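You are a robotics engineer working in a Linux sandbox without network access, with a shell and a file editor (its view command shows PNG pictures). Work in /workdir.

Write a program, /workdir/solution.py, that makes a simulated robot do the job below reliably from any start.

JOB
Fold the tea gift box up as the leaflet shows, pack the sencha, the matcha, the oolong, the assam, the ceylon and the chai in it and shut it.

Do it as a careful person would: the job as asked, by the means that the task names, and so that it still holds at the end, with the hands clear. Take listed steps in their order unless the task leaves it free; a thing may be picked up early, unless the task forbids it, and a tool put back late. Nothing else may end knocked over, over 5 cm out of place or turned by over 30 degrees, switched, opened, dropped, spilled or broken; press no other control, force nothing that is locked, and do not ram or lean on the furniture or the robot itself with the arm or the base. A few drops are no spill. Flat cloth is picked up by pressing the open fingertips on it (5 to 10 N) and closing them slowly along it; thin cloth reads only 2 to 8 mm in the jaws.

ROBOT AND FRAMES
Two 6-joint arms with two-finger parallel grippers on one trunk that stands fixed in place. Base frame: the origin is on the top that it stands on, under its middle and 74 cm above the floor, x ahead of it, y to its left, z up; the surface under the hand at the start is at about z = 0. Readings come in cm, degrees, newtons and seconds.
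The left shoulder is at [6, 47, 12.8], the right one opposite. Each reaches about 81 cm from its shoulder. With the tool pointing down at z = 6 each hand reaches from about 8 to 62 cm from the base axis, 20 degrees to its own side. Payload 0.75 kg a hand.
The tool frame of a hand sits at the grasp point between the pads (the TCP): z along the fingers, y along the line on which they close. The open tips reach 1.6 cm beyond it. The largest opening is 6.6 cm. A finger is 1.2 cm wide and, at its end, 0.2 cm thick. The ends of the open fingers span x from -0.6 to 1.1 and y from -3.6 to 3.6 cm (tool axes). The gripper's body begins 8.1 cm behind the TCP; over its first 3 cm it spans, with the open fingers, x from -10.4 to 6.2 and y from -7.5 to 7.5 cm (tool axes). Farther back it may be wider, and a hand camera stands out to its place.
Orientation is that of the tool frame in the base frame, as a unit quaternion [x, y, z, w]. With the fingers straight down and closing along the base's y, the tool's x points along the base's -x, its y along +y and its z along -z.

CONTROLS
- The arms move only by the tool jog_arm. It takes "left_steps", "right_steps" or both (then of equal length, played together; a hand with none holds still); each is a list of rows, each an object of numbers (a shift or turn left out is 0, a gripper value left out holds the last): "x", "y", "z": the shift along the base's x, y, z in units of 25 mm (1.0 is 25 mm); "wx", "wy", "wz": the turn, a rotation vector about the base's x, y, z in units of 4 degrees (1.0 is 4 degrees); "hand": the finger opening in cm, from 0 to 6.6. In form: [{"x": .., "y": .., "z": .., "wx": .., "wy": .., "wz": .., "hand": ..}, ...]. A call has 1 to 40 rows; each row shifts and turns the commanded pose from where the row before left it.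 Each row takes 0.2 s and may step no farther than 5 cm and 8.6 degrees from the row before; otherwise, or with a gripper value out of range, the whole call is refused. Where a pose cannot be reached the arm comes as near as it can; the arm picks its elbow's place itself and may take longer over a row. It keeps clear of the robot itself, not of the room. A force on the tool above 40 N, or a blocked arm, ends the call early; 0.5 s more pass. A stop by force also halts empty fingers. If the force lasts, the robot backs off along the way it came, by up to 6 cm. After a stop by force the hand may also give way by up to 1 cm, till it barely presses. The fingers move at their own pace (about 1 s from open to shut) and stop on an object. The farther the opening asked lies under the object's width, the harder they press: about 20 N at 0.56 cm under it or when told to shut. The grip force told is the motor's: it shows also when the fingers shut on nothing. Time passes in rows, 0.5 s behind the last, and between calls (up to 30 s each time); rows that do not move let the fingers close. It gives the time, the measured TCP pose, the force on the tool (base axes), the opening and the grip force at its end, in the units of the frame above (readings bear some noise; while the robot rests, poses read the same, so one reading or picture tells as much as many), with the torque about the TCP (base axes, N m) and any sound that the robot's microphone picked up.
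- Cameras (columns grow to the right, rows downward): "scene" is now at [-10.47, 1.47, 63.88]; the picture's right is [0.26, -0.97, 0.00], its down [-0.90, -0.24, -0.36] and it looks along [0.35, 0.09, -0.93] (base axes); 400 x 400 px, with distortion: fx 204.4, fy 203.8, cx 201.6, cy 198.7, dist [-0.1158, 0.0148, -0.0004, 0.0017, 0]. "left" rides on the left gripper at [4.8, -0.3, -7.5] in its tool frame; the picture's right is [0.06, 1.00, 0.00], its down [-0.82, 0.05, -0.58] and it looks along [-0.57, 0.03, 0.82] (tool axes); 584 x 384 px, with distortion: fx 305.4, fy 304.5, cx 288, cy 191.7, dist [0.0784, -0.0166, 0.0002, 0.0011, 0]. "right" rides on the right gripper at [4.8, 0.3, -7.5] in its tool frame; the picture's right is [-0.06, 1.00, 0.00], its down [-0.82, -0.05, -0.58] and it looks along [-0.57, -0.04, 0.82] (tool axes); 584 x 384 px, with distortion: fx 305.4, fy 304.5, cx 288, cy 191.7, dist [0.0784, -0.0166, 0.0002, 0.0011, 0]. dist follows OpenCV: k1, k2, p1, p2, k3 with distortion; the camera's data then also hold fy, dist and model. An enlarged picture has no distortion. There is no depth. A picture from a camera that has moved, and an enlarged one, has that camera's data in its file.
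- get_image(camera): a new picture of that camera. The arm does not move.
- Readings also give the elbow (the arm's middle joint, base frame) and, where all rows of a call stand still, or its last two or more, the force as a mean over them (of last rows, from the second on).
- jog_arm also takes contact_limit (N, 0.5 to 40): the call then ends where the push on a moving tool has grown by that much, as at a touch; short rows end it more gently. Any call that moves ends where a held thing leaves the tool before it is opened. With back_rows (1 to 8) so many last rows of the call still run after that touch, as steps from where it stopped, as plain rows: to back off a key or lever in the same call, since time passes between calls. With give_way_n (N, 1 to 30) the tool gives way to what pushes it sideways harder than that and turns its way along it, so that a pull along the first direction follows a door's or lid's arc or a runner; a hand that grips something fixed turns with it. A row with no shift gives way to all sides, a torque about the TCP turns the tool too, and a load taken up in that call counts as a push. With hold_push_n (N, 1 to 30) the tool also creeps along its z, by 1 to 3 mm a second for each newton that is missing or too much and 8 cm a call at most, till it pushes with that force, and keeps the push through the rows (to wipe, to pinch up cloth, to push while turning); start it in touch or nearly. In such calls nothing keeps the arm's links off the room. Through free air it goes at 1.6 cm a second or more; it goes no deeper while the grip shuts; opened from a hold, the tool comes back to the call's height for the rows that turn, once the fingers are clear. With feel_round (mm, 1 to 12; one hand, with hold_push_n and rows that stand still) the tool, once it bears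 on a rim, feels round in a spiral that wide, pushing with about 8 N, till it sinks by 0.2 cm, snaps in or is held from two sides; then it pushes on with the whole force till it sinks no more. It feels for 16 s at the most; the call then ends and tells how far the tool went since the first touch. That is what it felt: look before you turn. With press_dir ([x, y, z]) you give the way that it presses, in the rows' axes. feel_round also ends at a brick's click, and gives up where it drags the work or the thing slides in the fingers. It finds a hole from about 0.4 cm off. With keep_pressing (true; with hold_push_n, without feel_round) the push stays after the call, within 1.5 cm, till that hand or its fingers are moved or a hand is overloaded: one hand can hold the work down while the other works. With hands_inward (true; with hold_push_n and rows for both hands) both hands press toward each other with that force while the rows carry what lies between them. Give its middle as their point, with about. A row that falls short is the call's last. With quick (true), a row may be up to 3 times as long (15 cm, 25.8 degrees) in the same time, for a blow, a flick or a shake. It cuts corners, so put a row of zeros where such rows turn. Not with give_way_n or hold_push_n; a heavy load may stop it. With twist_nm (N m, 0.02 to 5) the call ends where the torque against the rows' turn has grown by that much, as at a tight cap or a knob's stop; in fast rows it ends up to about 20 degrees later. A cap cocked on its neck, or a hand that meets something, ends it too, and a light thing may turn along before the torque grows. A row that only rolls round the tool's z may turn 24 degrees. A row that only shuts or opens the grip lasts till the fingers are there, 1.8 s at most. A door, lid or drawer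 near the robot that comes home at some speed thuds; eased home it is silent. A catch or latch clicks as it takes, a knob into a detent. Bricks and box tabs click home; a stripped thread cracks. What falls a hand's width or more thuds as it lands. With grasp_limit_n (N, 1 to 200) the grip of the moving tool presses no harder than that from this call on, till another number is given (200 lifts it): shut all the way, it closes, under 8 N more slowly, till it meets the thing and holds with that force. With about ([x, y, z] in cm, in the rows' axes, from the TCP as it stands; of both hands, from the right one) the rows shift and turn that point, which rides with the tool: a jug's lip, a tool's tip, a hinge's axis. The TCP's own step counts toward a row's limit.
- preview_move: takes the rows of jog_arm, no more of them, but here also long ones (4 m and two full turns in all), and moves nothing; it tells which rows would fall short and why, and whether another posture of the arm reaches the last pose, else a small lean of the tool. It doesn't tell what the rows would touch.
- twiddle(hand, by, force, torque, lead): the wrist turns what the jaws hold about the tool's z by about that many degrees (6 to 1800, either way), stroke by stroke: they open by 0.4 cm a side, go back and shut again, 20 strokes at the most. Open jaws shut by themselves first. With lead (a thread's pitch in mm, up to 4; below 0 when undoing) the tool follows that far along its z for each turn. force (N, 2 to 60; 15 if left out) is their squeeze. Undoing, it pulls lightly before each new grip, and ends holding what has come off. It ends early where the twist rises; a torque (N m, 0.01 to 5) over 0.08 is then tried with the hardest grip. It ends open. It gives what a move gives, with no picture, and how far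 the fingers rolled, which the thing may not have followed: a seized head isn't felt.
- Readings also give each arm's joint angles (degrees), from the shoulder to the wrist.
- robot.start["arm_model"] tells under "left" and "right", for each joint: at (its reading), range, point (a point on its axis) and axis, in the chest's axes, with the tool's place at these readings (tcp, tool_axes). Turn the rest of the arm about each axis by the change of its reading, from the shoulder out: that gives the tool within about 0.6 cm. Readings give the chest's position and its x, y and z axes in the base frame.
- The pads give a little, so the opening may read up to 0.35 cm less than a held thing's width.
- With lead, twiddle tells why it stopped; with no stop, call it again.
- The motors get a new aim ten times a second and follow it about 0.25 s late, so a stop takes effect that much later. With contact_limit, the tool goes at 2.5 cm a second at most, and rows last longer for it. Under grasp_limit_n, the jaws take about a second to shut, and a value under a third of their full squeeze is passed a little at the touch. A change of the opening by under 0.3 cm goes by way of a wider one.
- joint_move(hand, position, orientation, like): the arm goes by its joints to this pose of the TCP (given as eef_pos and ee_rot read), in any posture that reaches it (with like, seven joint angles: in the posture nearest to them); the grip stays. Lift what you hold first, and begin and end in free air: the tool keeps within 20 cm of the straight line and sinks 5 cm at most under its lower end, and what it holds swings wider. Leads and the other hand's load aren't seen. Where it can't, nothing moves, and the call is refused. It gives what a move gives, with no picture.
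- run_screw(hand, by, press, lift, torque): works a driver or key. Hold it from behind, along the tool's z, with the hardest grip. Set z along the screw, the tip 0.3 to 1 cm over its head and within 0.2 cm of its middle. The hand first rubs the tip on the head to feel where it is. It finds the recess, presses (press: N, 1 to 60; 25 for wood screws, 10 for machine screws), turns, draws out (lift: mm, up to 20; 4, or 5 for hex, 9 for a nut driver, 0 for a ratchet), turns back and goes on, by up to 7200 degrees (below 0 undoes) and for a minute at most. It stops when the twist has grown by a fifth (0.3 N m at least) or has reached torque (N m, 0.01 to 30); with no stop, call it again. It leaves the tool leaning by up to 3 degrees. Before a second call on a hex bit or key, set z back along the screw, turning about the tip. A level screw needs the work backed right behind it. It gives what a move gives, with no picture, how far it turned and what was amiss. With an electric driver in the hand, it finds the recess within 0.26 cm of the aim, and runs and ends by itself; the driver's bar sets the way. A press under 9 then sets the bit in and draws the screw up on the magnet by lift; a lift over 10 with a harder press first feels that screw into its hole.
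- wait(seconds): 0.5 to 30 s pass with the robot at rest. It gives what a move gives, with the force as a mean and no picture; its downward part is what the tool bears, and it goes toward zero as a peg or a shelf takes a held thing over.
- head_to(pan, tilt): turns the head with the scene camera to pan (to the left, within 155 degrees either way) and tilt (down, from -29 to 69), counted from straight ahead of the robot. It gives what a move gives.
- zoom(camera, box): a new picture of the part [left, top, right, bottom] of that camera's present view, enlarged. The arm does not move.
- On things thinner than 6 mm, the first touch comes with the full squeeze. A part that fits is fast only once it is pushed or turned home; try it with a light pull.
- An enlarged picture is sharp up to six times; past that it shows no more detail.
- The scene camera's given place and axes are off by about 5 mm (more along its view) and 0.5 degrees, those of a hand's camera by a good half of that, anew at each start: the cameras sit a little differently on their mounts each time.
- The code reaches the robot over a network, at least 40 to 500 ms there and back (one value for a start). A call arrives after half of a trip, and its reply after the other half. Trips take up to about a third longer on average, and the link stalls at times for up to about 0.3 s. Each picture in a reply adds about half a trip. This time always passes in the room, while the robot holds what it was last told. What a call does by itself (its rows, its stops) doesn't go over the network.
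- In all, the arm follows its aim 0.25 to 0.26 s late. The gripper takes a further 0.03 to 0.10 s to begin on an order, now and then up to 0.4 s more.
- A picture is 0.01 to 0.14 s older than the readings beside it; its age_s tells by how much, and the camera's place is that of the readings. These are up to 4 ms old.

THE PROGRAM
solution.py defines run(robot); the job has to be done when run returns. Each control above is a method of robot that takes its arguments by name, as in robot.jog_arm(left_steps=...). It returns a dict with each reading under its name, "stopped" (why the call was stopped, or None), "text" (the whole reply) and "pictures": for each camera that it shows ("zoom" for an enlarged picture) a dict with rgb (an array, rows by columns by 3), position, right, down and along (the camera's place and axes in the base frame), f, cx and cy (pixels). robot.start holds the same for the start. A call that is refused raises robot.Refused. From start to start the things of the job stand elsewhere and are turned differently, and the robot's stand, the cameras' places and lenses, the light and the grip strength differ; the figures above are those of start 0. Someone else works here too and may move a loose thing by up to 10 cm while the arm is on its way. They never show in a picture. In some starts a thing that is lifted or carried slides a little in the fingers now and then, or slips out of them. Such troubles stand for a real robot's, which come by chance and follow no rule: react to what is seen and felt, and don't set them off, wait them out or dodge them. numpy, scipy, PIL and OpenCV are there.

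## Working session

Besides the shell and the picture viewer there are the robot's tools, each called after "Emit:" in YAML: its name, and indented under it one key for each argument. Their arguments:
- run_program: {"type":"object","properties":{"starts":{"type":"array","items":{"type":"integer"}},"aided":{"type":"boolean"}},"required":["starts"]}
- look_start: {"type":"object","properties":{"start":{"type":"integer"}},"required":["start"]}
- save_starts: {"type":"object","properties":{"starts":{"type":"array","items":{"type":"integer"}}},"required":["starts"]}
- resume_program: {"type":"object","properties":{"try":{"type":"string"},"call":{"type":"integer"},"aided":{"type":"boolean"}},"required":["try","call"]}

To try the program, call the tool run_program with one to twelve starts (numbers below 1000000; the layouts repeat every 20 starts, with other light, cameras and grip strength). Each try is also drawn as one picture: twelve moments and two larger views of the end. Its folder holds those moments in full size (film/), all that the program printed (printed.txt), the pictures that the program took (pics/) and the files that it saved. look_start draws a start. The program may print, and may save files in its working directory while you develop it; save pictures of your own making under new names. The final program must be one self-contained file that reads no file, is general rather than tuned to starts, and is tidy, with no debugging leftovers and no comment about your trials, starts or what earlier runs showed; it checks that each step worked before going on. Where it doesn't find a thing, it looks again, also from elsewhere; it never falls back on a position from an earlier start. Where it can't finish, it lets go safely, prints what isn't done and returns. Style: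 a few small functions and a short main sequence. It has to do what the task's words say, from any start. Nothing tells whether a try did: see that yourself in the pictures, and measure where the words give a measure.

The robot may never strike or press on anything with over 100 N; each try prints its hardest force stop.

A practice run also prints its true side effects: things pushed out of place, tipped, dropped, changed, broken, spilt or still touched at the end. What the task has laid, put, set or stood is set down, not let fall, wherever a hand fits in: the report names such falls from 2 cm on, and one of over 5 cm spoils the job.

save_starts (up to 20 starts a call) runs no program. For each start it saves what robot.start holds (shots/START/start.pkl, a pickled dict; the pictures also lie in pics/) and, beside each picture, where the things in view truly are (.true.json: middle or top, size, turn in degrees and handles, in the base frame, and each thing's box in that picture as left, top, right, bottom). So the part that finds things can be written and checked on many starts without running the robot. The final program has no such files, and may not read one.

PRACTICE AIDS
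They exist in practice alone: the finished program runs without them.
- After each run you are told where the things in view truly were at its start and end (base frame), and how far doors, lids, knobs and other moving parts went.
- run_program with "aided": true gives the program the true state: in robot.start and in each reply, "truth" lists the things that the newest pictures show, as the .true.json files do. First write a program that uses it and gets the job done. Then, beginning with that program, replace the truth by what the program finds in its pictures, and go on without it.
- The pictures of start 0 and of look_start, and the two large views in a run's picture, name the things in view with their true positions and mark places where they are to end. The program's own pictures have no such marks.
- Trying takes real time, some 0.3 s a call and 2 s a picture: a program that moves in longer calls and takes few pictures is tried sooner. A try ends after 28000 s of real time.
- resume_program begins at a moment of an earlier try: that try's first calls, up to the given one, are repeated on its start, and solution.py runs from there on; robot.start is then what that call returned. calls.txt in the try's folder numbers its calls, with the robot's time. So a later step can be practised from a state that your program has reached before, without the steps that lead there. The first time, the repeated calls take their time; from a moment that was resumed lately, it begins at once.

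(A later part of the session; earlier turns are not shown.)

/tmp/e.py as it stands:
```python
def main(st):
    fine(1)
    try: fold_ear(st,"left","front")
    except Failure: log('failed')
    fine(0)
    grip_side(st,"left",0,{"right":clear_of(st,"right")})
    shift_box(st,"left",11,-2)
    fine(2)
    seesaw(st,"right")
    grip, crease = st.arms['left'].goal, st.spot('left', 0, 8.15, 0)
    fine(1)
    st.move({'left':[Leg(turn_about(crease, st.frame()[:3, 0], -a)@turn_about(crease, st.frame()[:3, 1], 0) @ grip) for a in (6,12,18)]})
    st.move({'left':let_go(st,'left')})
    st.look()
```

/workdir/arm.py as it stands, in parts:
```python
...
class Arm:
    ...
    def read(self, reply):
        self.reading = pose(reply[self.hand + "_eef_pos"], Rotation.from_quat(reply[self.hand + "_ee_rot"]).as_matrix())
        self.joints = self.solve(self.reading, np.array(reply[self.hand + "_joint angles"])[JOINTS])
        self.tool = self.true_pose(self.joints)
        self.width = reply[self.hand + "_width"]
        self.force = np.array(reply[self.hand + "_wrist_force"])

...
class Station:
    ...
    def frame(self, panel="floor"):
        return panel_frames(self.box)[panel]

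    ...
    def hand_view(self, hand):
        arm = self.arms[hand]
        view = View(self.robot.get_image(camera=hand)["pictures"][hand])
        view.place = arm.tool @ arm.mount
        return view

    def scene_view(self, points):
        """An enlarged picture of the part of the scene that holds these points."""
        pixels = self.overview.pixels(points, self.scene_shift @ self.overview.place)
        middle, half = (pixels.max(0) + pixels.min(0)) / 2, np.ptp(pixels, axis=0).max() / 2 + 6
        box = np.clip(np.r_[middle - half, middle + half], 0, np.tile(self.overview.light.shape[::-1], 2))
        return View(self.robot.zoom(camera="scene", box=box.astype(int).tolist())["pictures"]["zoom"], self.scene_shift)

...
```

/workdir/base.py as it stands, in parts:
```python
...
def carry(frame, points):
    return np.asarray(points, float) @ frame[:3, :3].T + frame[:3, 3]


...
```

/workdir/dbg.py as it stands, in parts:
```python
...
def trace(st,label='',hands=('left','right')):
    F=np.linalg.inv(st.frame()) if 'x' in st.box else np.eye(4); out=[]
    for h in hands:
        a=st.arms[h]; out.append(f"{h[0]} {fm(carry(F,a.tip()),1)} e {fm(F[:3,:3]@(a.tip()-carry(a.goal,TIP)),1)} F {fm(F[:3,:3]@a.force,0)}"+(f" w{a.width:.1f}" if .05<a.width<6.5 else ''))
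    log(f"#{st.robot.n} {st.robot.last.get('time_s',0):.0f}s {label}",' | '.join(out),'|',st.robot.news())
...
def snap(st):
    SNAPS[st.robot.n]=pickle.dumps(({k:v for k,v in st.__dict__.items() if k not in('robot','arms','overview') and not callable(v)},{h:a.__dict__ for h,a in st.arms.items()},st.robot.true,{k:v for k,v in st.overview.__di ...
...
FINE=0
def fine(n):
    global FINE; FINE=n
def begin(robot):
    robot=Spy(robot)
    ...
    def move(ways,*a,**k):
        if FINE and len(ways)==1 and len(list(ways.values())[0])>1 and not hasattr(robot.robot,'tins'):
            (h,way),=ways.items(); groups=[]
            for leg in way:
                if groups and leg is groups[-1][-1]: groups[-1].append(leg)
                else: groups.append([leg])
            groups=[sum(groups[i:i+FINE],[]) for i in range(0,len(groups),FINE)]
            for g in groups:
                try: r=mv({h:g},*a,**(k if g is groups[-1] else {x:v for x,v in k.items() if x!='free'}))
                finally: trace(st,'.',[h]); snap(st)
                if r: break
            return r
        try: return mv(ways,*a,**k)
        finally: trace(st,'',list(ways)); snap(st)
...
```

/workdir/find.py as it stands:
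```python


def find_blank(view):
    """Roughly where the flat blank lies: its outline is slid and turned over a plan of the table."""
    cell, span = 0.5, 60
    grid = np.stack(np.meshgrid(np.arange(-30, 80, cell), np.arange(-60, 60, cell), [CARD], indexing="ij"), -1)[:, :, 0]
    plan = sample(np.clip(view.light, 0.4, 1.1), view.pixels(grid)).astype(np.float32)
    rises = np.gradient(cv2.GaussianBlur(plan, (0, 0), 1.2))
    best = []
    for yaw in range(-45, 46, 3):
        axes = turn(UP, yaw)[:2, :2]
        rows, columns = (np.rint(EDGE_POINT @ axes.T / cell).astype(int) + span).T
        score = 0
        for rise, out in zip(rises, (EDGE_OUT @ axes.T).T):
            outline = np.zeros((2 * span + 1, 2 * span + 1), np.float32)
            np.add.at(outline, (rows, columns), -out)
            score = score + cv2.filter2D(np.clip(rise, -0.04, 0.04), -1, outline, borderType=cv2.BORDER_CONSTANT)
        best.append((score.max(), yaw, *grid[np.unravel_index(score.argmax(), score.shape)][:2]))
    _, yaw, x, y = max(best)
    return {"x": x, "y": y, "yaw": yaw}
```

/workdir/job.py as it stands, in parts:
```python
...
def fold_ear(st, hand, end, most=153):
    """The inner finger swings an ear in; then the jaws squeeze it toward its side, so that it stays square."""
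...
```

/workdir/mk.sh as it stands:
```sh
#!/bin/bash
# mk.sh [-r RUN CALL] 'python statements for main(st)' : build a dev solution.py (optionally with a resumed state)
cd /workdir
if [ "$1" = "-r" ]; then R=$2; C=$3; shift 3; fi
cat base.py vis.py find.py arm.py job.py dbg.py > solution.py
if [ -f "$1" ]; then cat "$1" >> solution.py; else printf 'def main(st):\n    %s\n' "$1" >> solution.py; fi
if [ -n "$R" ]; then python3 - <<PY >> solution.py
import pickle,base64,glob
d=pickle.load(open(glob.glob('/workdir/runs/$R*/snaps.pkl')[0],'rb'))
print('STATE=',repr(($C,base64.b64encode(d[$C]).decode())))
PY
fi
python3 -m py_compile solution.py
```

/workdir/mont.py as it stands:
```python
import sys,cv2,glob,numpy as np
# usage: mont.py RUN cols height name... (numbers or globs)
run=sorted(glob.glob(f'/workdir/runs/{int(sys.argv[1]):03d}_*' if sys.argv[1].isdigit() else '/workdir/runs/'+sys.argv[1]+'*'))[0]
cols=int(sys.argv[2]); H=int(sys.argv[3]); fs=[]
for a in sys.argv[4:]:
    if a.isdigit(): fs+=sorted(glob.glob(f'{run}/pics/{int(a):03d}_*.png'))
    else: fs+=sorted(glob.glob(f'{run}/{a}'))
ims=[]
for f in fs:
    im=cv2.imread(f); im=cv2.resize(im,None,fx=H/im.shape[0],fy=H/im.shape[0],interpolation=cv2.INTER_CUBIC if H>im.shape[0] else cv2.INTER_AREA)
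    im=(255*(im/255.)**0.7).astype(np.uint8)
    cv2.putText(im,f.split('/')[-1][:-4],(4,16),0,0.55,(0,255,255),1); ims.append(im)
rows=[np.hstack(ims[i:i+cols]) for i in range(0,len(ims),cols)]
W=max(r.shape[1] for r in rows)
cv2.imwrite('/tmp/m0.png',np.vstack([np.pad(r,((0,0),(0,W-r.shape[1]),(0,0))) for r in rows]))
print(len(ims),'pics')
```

```bash
cd /workdir && cat runs/041*/calls.txt | cut -c1-260 | tail -16; ls runs/041*/ runs/041*/pics | head -40; cat runs/041*/printed.txt | head
```

```text
25 61.5 s jog_arm
26 64.2 s jog_arm
27 64.7 s zoom
28 66.7 s jog_arm
29 69.7 s jog_arm
30 71.3 s jog_arm
31 74.5 s jog_arm
32 75.0 s zoom
33 80.0 s jog_arm
34 81.2 s jog_arm
35 90.0 s jog_arm
36 92.7 s jog_arm
37 93.2 s zoom
38 95.8 s jog_arm
39 98.6 s jog_arm
40 99.1 s zoom
runs/041_start1/:
calls.txt
film
film.png
log.txt
pics
printed.txt
snaps.pkl
solution.py
views.pkl

runs/041_start1/pics:
037_zoom.json
037_zoom.png
044_zoom.json
044_zoom.png
051_zoom.json
051_zoom.png
055_zoom.json
055_zoom.png
```

View /workdir/runs/041_start1/film.png

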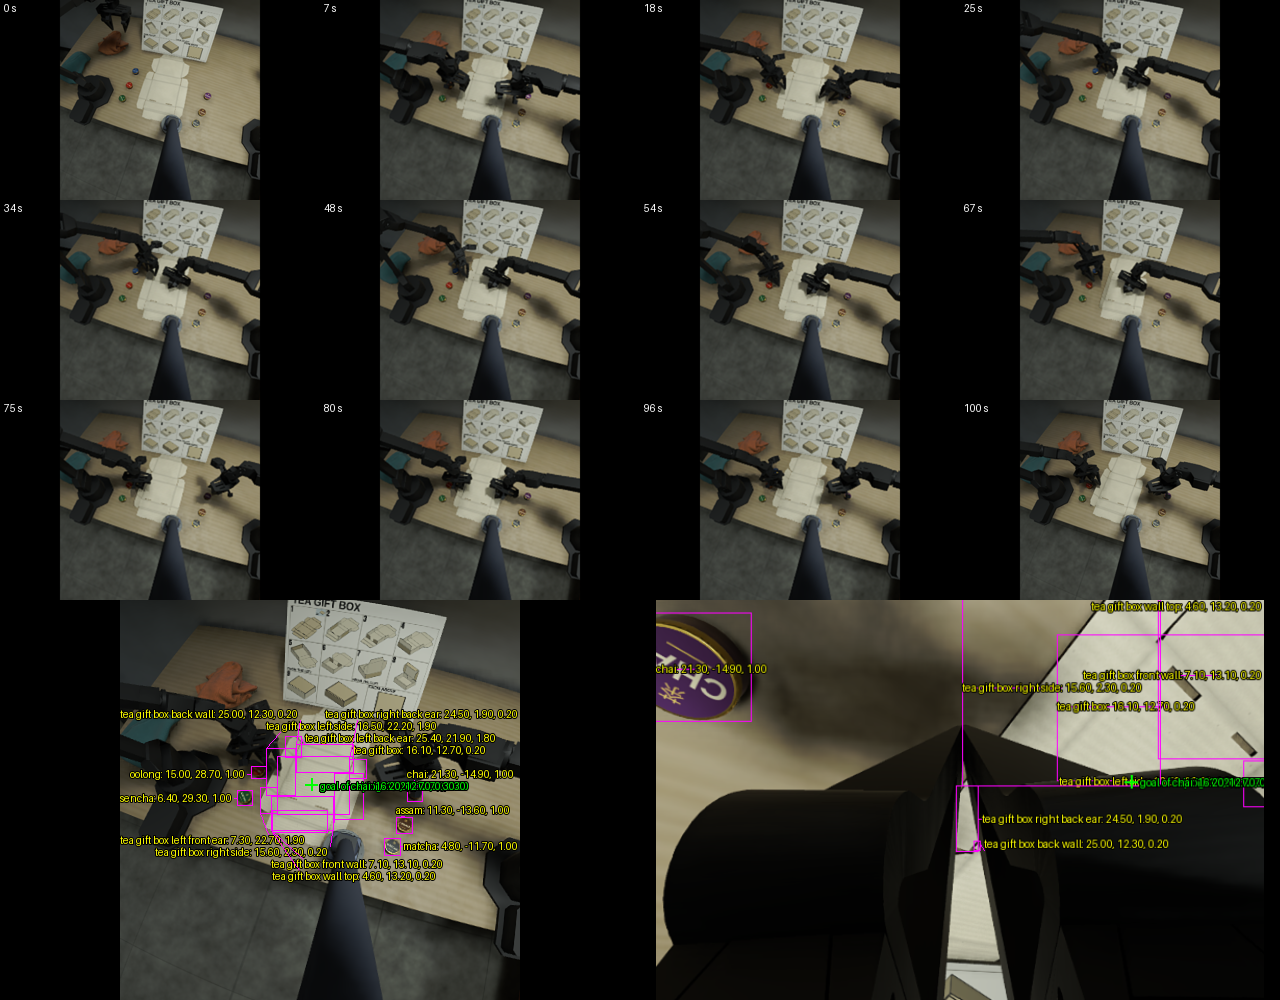

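```bash
cd /workdir && cat > /tmp/r.py <<'E'
import sys,pickle,numpy as np
sys.path.insert(0,'/workdir'); import solution as S, os
os.chdir('/tmp/f')
class R:
    Refused=Exception
    start={}
    def jog_arm(s,**k):
        for h in ('left','right'):
            print(h)
            for r in k.get(h+'_steps',[])[:12]: print('  ',{a:round(b*(2.5 if a in 'xyz' else 4 if a[0]=='w' else 1),2) for a,b in r.items()})
        raise SystemExit
st=S.begin(R())
a=st.arms['right']; print(a.aim,a.reading,a.goal,a.joints,a.wish,a.push,sep='\n')
S.fold_ear(st,'left','front')
E
python3 /tmp/r.py
```

```text
[[ -0.78  -0.62  -0.07  19.3 ]
 [ -0.61   0.76   0.22 -14.83]
 [ -0.08   0.21  -0.97  10.2 ]
 [  0.     0.     0.     1.  ]]
[[ -0.79  -0.61  -0.08  19.17]
 [ -0.61   0.76   0.22 -14.98]
 [ -0.07   0.22  -0.97  10.53]
 [  0.     0.     0.     1.  ]]
[[ -0.81  -0.57  -0.15  19.45]
 [ -0.59   0.78   0.21 -15.29]
 [ -0.     0.26  -0.97  10.51]
 [  0.     0.     0.     1.  ]]
[ 61.93  -3.   118.93  12.06  55.58  17.46]
[ 62.36  -2.64 119.09  11.66  55.33  18.36]
[0. 0. 0.]
left
   {'x': 0.32, 'y': -0.43, 'z': 3.69, 'wx': -1.0, 'wy': -0.87, 'wz': -0.22}
   {'x': -0.05, 'y': 0.05, 'z': 2.51, 'wx': -0.02, 'wy': 0.05, 'wz': -0.11}
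   {'x': -3.49, 'y': 1.36, 'z': -0.72, 'wx': 3.63, 'wy': 3.95, 'wz': -0.03, 'hand': 6.6}
   {'x': -3.03, 'y': 0.87, 'z': -0.15, 'wx': 2.9, 'wy': 2.86, 'wz': -0.41, 'hand': 6.6}
   {'x': -3.02, 'y': 0.87, 'z': -0.15, 'wx': 2.9, 'wy': 2.86, 'wz': -0.41, 'hand': 6.6}
   {'x': -3.02, 'y': 0.87, 'z': -0.15, 'wx': 2.9, 'wy': 2.85, 'wz': -0.41, 'hand': 6.6}
   {'x': 0.11, 'y': -0.18, 'z': -3.64, 'wx': 0.16, 'wy': -0.2, 'wz': -0.09}
   {'x': 0.0}
   {'x': 0.0}
   {'x': 0.0}
   {'x': 0.0}
   {'x': 0.0}
right
   {'x': -0.07, 'y': -0.0, 'z': -0.15, 'wx': -0.23, 'wy': -0.04, 'wz': -0.02}
   {'x': -0.14, 'y': 3.49, 'z': -0.43, 'wx': 0.05, 'wy': 4.31, 'wz': -6.51, 'hand': 0.0}
   {'x': 0.15, 'y': 2.95, 'z': -0.34, 'wx': 0.28, 'wy': 3.2, 'wz': -6.22, 'hand': 0.0}
   {'x': 0.15, 'y': 2.95, 'z': -0.33, 'wx': 0.29, 'wy': 3.2, 'wz': -6.23, 'hand': 0.0}
   {'x': 0.14, 'y': 2.95, 'z': -0.32, 'wx': 0.3, 'wy': 3.2, 'wz': -6.25, 'hand': 0.0}
   {'x': 0.14, 'y': 2.95, 'z': -0.31, 'wx': 0.31, 'wy': 3.21, 'wz': -6.26, 'hand': 0.0}
   {'x': -0.09, 'y': -0.36, 'z': -2.77, 'wx': -0.23, 'wy': -0.18, 'wz': 0.33}
   {'x': -0.04, 'y': -0.09, 'z': -2.21, 'wx': -0.04, 'wy': -0.01, 'wz': 0.18}
   {'x': -0.04, 'y': -0.09, 'z': -2.21, 'wx': -0.05, 'wy': -0.0, 'wz': 0.17}
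   {'x': -0.01, 'y': -0.02, 'z': -0.4, 'wx': -0.01, 'wy': -0.0, 'wz': 0.03}
   {'x': -0.01, 'y': -0.02, 'z': -0.4, 'wx': -0.01, 'wy': 0.0, 'wz': 0.03}
   {'x': -0.01, 'y': -0.02, 'z': -0.4, 'wx': -0.01, 'wy': 0.0, 'wz': 0.03}
```

```bash
cd /workdir && sed -i "s#glob.glob('/workdir/runs/\$R\*/snaps.pkl')\[0\]#sorted(glob.glob('/workdir/runs/\$R*/snaps.pkl'),key=len)[0]#" mk.sh && grep glob mk.sh && ./mk.sh -r 040_start1 27 /tmp/e.py && python3 /tmp/r.py | tail -13
```

```text
import pickle,base64,glob
d=pickle.load(open(sorted(glob.glob('/workdir/runs/$R*/snaps.pkl'),key=len)[0],'rb'))
right
   {'x': 0.31, 'y': 1.14, 'z': 4.75, 'wx': 2.75, 'wy': -0.61, 'wz': -0.33}
   {'x': 0.07, 'y': 0.46, 'z': 4.01, 'wx': 1.49, 'wy': -0.24, 'wz': -0.0}
   {'x': 0.0, 'y': 0.26, 'z': 3.64, 'wx': 1.3, 'wy': -0.19, 'wz': 0.06}
   {'x': 2.59, 'y': -2.28, 'z': -0.55, 'wx': -0.47, 'wy': 0.74, 'wz': 0.78, 'hand': 0.0}
   {'x': 0.2, 'y': 0.17, 'z': -3.19, 'wx': -0.37, 'wy': -0.07, 'wz': -0.57}
   {'x': 0.04, 'y': -0.03, 'z': -2.22, 'wx': -0.06, 'wy': -0.09, 'wz': -0.17}
   {'x': 0.04, 'y': -0.03, 'z': -2.22, 'wx': -0.06, 'wy': -0.1, 'wz': -0.16}
   {'x': 0.01, 'y': -0.01, 'z': -0.4, 'wx': -0.02, 'wy': -0.02, 'wz': -0.03}
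   {'x': 0.01, 'y': -0.01, 'z': -0.4, 'wx': -0.01, 'wy': -0.02, 'wz': -0.03}
   {'x': 0.01, 'y': -0.01, 'z': -0.4, 'wx': -0.01, 'wy': -0.02, 'wz': -0.03}
   {'x': -0.02, 'y': -0.45, 'z': -0.82, 'wx': -1.23, 'wy': -0.12, 'wz': 0.43}
   {'x': -0.09, 'y': -0.41, 'z': -0.77, 'wx': -1.11, 'wy': 0.15, 'wz': 0.27}
```

Emit:
resume_program:
  try: "runs/040_start1"
  call: 27
  aided: true

```text
start 1: the program ran to its end; ended at 113 s after 16 calls; force stops 0; side effects: none; picture: runs/042_start1/film.png
truly, at the start (base frame, cm): tea gift box middle [16.7, 9.0, 0.2], turned -87.0 degrees; sencha middle [6.4, 29.3, 1.0], turned -135.0 degrees; tea gift box inside top [16.9, 9.0, 0.3], turned -87.0 degrees; matcha middle [4.8, -11.7, 1.0], turned -106.0 degrees; oolong middle [15.0, 28.7, 1.0], turned -110.0 degrees; assam middle [11.3, -13.6, 1.0], turned -99.0 degrees; ceylon middle [24.8, 28.7, 1.0], turned -88.0 degrees; chai middle [21.3, -14.9, 1.0], turned -101.0 degrees; orange t-shirt middle [41.0, 52.3, 2.2], its own corners (two of the hem, then the upper outer ends) [[38.7, 57.3, 0.3], [41.6, 51.9, 0.2], [34.8, 49.1, 0.1], [52.5, 56.7, 0.2]], the middle of its top edge [44.5, 47.8, 0.2], 22% lying open; tea gift box left lid wing middle [33.8, 19.3, 0.2], turned to 0.0 degrees (shut 90.0, open 0.0); tea gift box left back ear middle [25.0, 19.9, 0.2], turned to 0.0 degrees (shut 90.0, open 0.0); tea gift box left side middle [16.1, 19.4, 0.2], turned to -0.0 degrees (shut 90.0, open 0.0); tea gift box lid middle [34.0, 9.9, 0.2], turned to 0.0 degrees (shut 90.0, open 0.0); box leaflet middle [52.8, 10.9, 13.4], turned -87.0 degrees; tea gift box lid flap middle [41.9, 10.4, 0.2], turned to -0.1 degrees (shut 90.0, open 0.0); tea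 gift box back wall middle [25.6, 9.5, 0.2], turned to 0.0 degrees (shut 90.0, open 0.0)
truly, at the end (base frame, cm): tea gift box middle [13.5, 11.7, 0.2], turned -92.0 degrees; sencha middle [6.4, 29.3, 1.0], turned -135.0 degrees; tea gift box inside top [13.7, 11.6, 0.3], turned -92.0 degrees; matcha middle [4.8, -11.7, 1.0], turned -106.0 degrees; oolong middle [15.0, 28.7, 1.0], turned -110.0 degrees; assam middle [11.3, -13.6, 1.0], turned -99.0 degrees; ceylon middle [24.8, 28.7, 1.0], turned -88.0 degrees; chai middle [21.3, -14.9, 1.0], turned -101.0 degrees; tea gift box left side middle [13.9, 20.9, 2.1], turned to 60.6 degrees (shut 90.0, open 0.0); tea gift box left back ear middle [22.7, 20.7, 2.1], turned to -2.4 degrees (shut 90.0, open 0.0); tea gift box left front ear middle [4.7, 21.3, 2.1], turned to -0.2 degrees (shut 90.0, open 0.0); tea gift box right side middle [13.1, 1.3, 0.5], turned to 8.8 degrees (shut 90.0, open 0.0); tea gift box right back ear middle [22.0, 1.0, 0.6], turned to 1.3 degrees (shut 90.0, open 0.0); tea gift box back wall middle [22.4, 11.3, 0.2], turned to -0.1 degrees (shut 90.0, open 0.0); tea gift box right front ear middle [4.0, 1.6, 0.5], turned to 0.9 degrees (shut 90.0, open 0.0); tea gift box front wall middle [4.6, 12.0, 0.2], turned to 0.9 degrees (shut 90.0, open 0.0)
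truly, parts that move: tea gift box left lid wing turns from 90 (shut) to 0 (open) degrees: 0 at the start, 0 to 0 on the way, 0 at the end; tea gift box left back ear turns from 90 (shut) to 0 (open) degrees: 0 at the start, -2.4 to 0 on the way, -2.4 at the end; tea gift box left side turns from 90 (shut) to 0 (open) degrees: -0 at the start, -0 to 78.2 on the way, 60.6 at the end; tea gift box lid turns from 90 (shut) to 0 (open) degrees: 0 at the start, -0.4 to 0 on the way, -0.4 at the end; tea gift box lid flap turns from 90 (shut) to 0 (open) degrees: -0.1 at the start, -0.1 to -0.1 on the way, -0.1 at the end; tea gift box back wall turns from 90 (shut) to 0 (open) degrees: 0 at the start, -0.6 to 0.9 on the way, -0.1 at the end; tea gift box right side turns from 90 (shut) to 0 (open) degrees: 0.1 at the start, -0.1 to 8.8 on the way, 8.8 at the end; tea gift box front wall turns from 90 (shut) to 0 (open) degrees: 0.8 at the start, -0 to 1.1 on the way, 0.9 at the end
```

```bash
cd /workdir && cat runs/042*/log.txt
```

```text
#28 69s  r 2.8,-3.2,0.4 e 0.3,-0.2,0.1 F 0,2,18 | l -8.9,13.6,3.1 e 0.0,0.1,0.1 F 1,-1,3 | x=16.3 y=7.6 yaw=6 LS=76 LBE=-2
#29 70s  r 2.8,-3.2,0.4 e 0.3,-0.2,0.1 F 2,5,28 | 
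#30 78s  l -4.4,6.4,6.7 e 0.1,0.1,-0.3 F -0,-0,-3 w5.2 | LS=78 RBE=2
#31 look (208, 276)  | off LFE=99 | unseen 
#32 83s  l -0.1,8.6,1.7 e -0.1,0.0,-0.1 F 1,-0,3 w3.5 | r 0.3,-18.1,9.0 e 0.3,-0.1,-0.0 F 3,5,-2 | x=16.1 y=6.8 yaw=7
#33 85s  l -0.0,8.4,1.8 e -0.0,-0.1,0.1 F -1,-1,4 w0.2 | x=15.9 y=7.6 yaw=6 LS=76
#34 87s  l 0.0,8.6,1.9 e 0.0,0.1,0.1 F 2,-5,-3 w0.2 | x=13.4 y=11.7 yaw=-2
#35 look (375, 426) LS=78 | off  | unseen 
#36 93s  r -0.3,-10.0,0.3 e -0.3,-0.2,0.0 F 1,6,18 | y=11.9 yaw=-3
#37 95s  r -0.3,-10.0,0.3 e -0.3,-0.2,0.0 F 1,6,24 | 
#38 103s  l 0.3,8.2,1.8 e -0.0,0.2,0.0 F -0,-2,0 w0.2 | yaw=-2
#39 106s  r 0.1,-18.3,8.8 e 0.1,-0.3,-0.2 F 1,7,-0 | y=11.7 RS=9
#40 look (377, 427)  | off  | unseen 
#41 110s  l 0.5,8.8,1.9 e 0.2,0.1,0.2 F 3,-4,-2 w0.2 | x=13.6 LS=58
#42 112s  l 0.5,10.7,5.4 e 0.1,-0.0,0.3 F -0,-0,-4 w3.5 | LS=61
#43 look (352, 489)  | off LS=16 | unseen 
```

```bash
cd /workdir && python3 - <<'E'
s=open('dbg.py').read()
s=s.replace("and not hasattr(robot.robot,'tins')","and 'FAKE' not in globals()")
s=s.replace("finally: trace(st,'.',[h]); snap(st)","finally:\n                    if PEEK: peek(st,PEEK)\n                    trace(st,'.',[h]); snap(st)")
s=s.replace("def fine(n):\n    global FINE; FINE=n\n","""PEEK=None
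def fine(n,p=None):
    global FINE,PEEK; FINE=n; PEEK=p
def peek(st,p):
    if isinstance(p,str): return st.hand_view(p)
    st.scene_view(carry(st.frame(),np.array(p[:3])+p[3]*np.array([[1,1,0],[-1,-1,0],[1,-1,0],[-1,1,0]])))
""")
open('dbg.py','w').write(s)
E
cat > /tmp/e.py <<'E'
def main(st):
    fine(1,(-7.5,7,2,3))
    fold_ear(st,"left","front")
E
./mk.sh -r 040_start1 27 /tmp/e.py
```

```text
(no output)
```

Emit:
resume_program:
  try: "runs/040_start1"
  call: 27
  aided: true

```text
start 1: the program ran to its end; ended at 106 s after 35 calls; force stops 0; side effects: tea box is still touched; picture: runs/043_start1/film.png
truly, at the start (base frame, cm): tea gift box middle [16.7, 9.0, 0.2], turned -87.0 degrees; sencha middle [6.4, 29.3, 1.0], turned -135.0 degrees; tea gift box inside top [16.9, 9.0, 0.3], turned -87.0 degrees; matcha middle [4.8, -11.7, 1.0], turned -106.0 degrees; oolong middle [15.0, 28.7, 1.0], turned -110.0 degrees; assam middle [11.3, -13.6, 1.0], turned -99.0 degrees; ceylon middle [24.8, 28.7, 1.0], turned -88.0 degrees; chai middle [21.3, -14.9, 1.0], turned -101.0 degrees; orange t-shirt middle [41.0, 52.3, 2.2], its own corners (two of the hem, then the upper outer ends) [[38.7, 57.3, 0.3], [41.6, 51.9, 0.2], [34.8, 49.1, 0.1], [52.5, 56.7, 0.2]], the middle of its top edge [44.5, 47.8, 0.2], 22% lying open; tea gift box left lid wing middle [33.8, 19.3, 0.2], turned to 0.0 degrees (shut 90.0, open 0.0); tea gift box left back ear middle [25.0, 19.9, 0.2], turned to 0.0 degrees (shut 90.0, open 0.0); tea gift box left side middle [16.1, 19.4, 0.2], turned to -0.0 degrees (shut 90.0, open 0.0); tea gift box lid middle [34.0, 9.9, 0.2], turned to 0.0 degrees (shut 90.0, open 0.0); box leaflet middle [52.8, 10.9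, 13.4], turned -87.0 degrees; tea gift box lid flap middle [41.9, 10.4, 0.2], turned to -0.1 degrees (shut 90.0, open 0.0); tea gift box back wall middle [25.6, 9.5, 0.2], turned to 0.0 degrees (shut 90.0, open 0.0)
truly, at the end (base frame, cm): tea gift box middle [16.3, 7.6, 0.1], turned -84.0 degrees; sencha middle [6.4, 29.3, 1.0], turned -135.0 degrees; tea gift box inside top [16.5, 7.6, 0.3], turned -84.0 degrees; matcha middle [4.8, -11.7, 1.0], turned -106.0 degrees; oolong middle [15.0, 28.7, 1.0], turned -110.0 degrees; assam middle [11.3, -13.6, 1.0], turned -99.0 degrees; ceylon middle [24.8, 28.7, 1.0], turned -88.0 degrees; chai middle [21.3, -14.9, 1.0], turned -101.0 degrees; tea gift box back wall middle [25.2, 8.5, 0.2], turned to 0.4 degrees (shut 90.0, open 0.0); tea gift box left side middle [15.4, 16.0, 2.4], turned to 82.0 degrees (shut 90.0, open 0.0); tea gift box right side middle [17.4, -2.8, 0.2], turned to 0.2 degrees (shut 90.0, open 0.0); tea gift box left front ear middle [6.3, 15.1, 2.4], turned to -1.9 degrees (shut 90.0, open 0.0); tea gift box right back ear middle [26.2, -1.9, 0.2], turned to 1.4 degrees (shut 90.0, open 0.0); tea gift box front wall middle [7.4, 6.6, 0.2], turned to -0.0 degrees (shut 90.0, open 0.0); tea gift box left back ear middle [24.3, 16.9, 2.4], turned to -1.4 degrees (shut 90.0, open 0.0); tea gift box wall top middle [4.9, 6.4, 0.2], turned to -0.2 degrees (shut 90.0, open 0.0)
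truly, parts that move: tea gift box left lid wing turns from 90 (shut) to 0 (open) degrees: 0 at the start, 0 to 0 on the way, 0 at the end; tea gift box left back ear turns from 90 (shut) to 0 (open) degrees: 0 at the start, -17 to 0 on the way, -1.4 at the end; tea gift box left side turns from 90 (shut) to 0 (open) degrees: -0 at the start, -0 to 142 on the way, 82 at the end; tea gift box lid turns from 90 (shut) to 0 (open) degrees: 0 at the start, -0.1 to 0 on the way, -0.1 at the end; tea gift box lid flap turns from 90 (shut) to 0 (open) degrees: -0.1 at the start, -0.1 to -0.1 on the way, -0.1 at the end; tea gift box back wall turns from 90 (shut) to 0 (open) degrees: 0 at the start, 0 to 1.1 on the way, 0.4 at the end; tea gift box right side turns from 90 (shut) to 0 (open) degrees: 0.1 at the start, 0.1 to 0.2 on the way, 0.2 at the end; tea gift box front wall turns from 90 (shut) to 0 (open) degrees: 0.8 at the start, -3.3 to 0.8 on the way, -0 at the end
```

```bash
cd /workdir && cat runs/043*/log.txt; python3 mont.py 43 6 300 'pics/*zoom.png'
```

```text
#28 69s  r 2.7,-3.3,0.4 e 0.2,-0.3,0.1 F -1,-0,21 | l -9.0,13.6,3.0 e -0.1,0.1,0.0 F 0,-1,3 | x=16.3 y=7.7 yaw=6 LS=76 LBE=-2
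#29 70s  r 2.7,-3.3,0.4 e 0.2,-0.3,0.1 F 0,2,24 | 
#31 0s . l -9.4,12.0,3.2 e 0.2,-0.1,0.2 F 1,6,3 | LFE=3 LS=81
#33 0s . l -9.6,11.3,3.2 e 0.1,-0.0,0.2 F 1,5,1 | LFE=6 LS=90
#35 0s . l -9.6,10.6,3.1 e 0.1,0.1,0.1 F 1,6,1 | LFE=8 LS=99
#37 0s . l -9.5,10.1,3.0 e -0.1,0.3,0.0 F -2,8,0 | LS=107
#39 0s . l -9.4,9.5,2.9 e -0.4,0.4,-0.1 F -4,9,1 | LS=116 front=-2
#41 0s . l -9.3,9.2,2.8 e -0.9,0.6,-0.2 F -5,11,3 | LS=120 inner=2
#43 0s . l -7.7,8.6,2.9 e -0.0,0.4,-0.1 F -1,8,2 | LFE=0 LS=133 front=-0
#45 0s . l -6.8,8.4,3.0 e 0.1,0.4,-0.0 F -2,7,0 | 
#47 0s . l -6.7,8.5,3.0 e -0.6,0.4,-0.0 F -5,8,1 | 
#49 0s . l -5.3,8.7,3.0 e -0.0,0.4,-0.0 F -1,-2,1 | LS=130
#51 0s . l -3.7,6.9,2.9 e -0.2,0.6,-0.1 F -3,13,5 w4.1 | LS=139 LFE=-9 LBE=-10
#53 0s . l -3.4,6.8,2.9 e 0.1,0.1,-0.1 F 1,-5,-0 w3.3 | LS=135 LFE=-3 LBE=-4
#55 0s . l -3.3,7.1,2.9 e 0.2,0.1,-0.1 F 0,-5,1 w2.7 | LS=126 LFE=-1 LBE=-2
#57 0s . l -3.3,7.4,2.8 e 0.2,0.1,-0.2 F 1,-5,-1 w2.0 | LS=116
#59 0s . l -3.8,7.1,2.8 e 0.7,0.8,-0.2 F 1,15,4 w5.0 | LS=142 LFE=-16 LBE=-17
#61 0s . l -4.3,6.5,6.8 e 0.2,0.2,-0.2 F 0,-0,-4 w5.2 | LS=82 LFE=-2 LBE=-1
#62 look (212, 280)  | off LFE=102 | unseen 
18 pics
```

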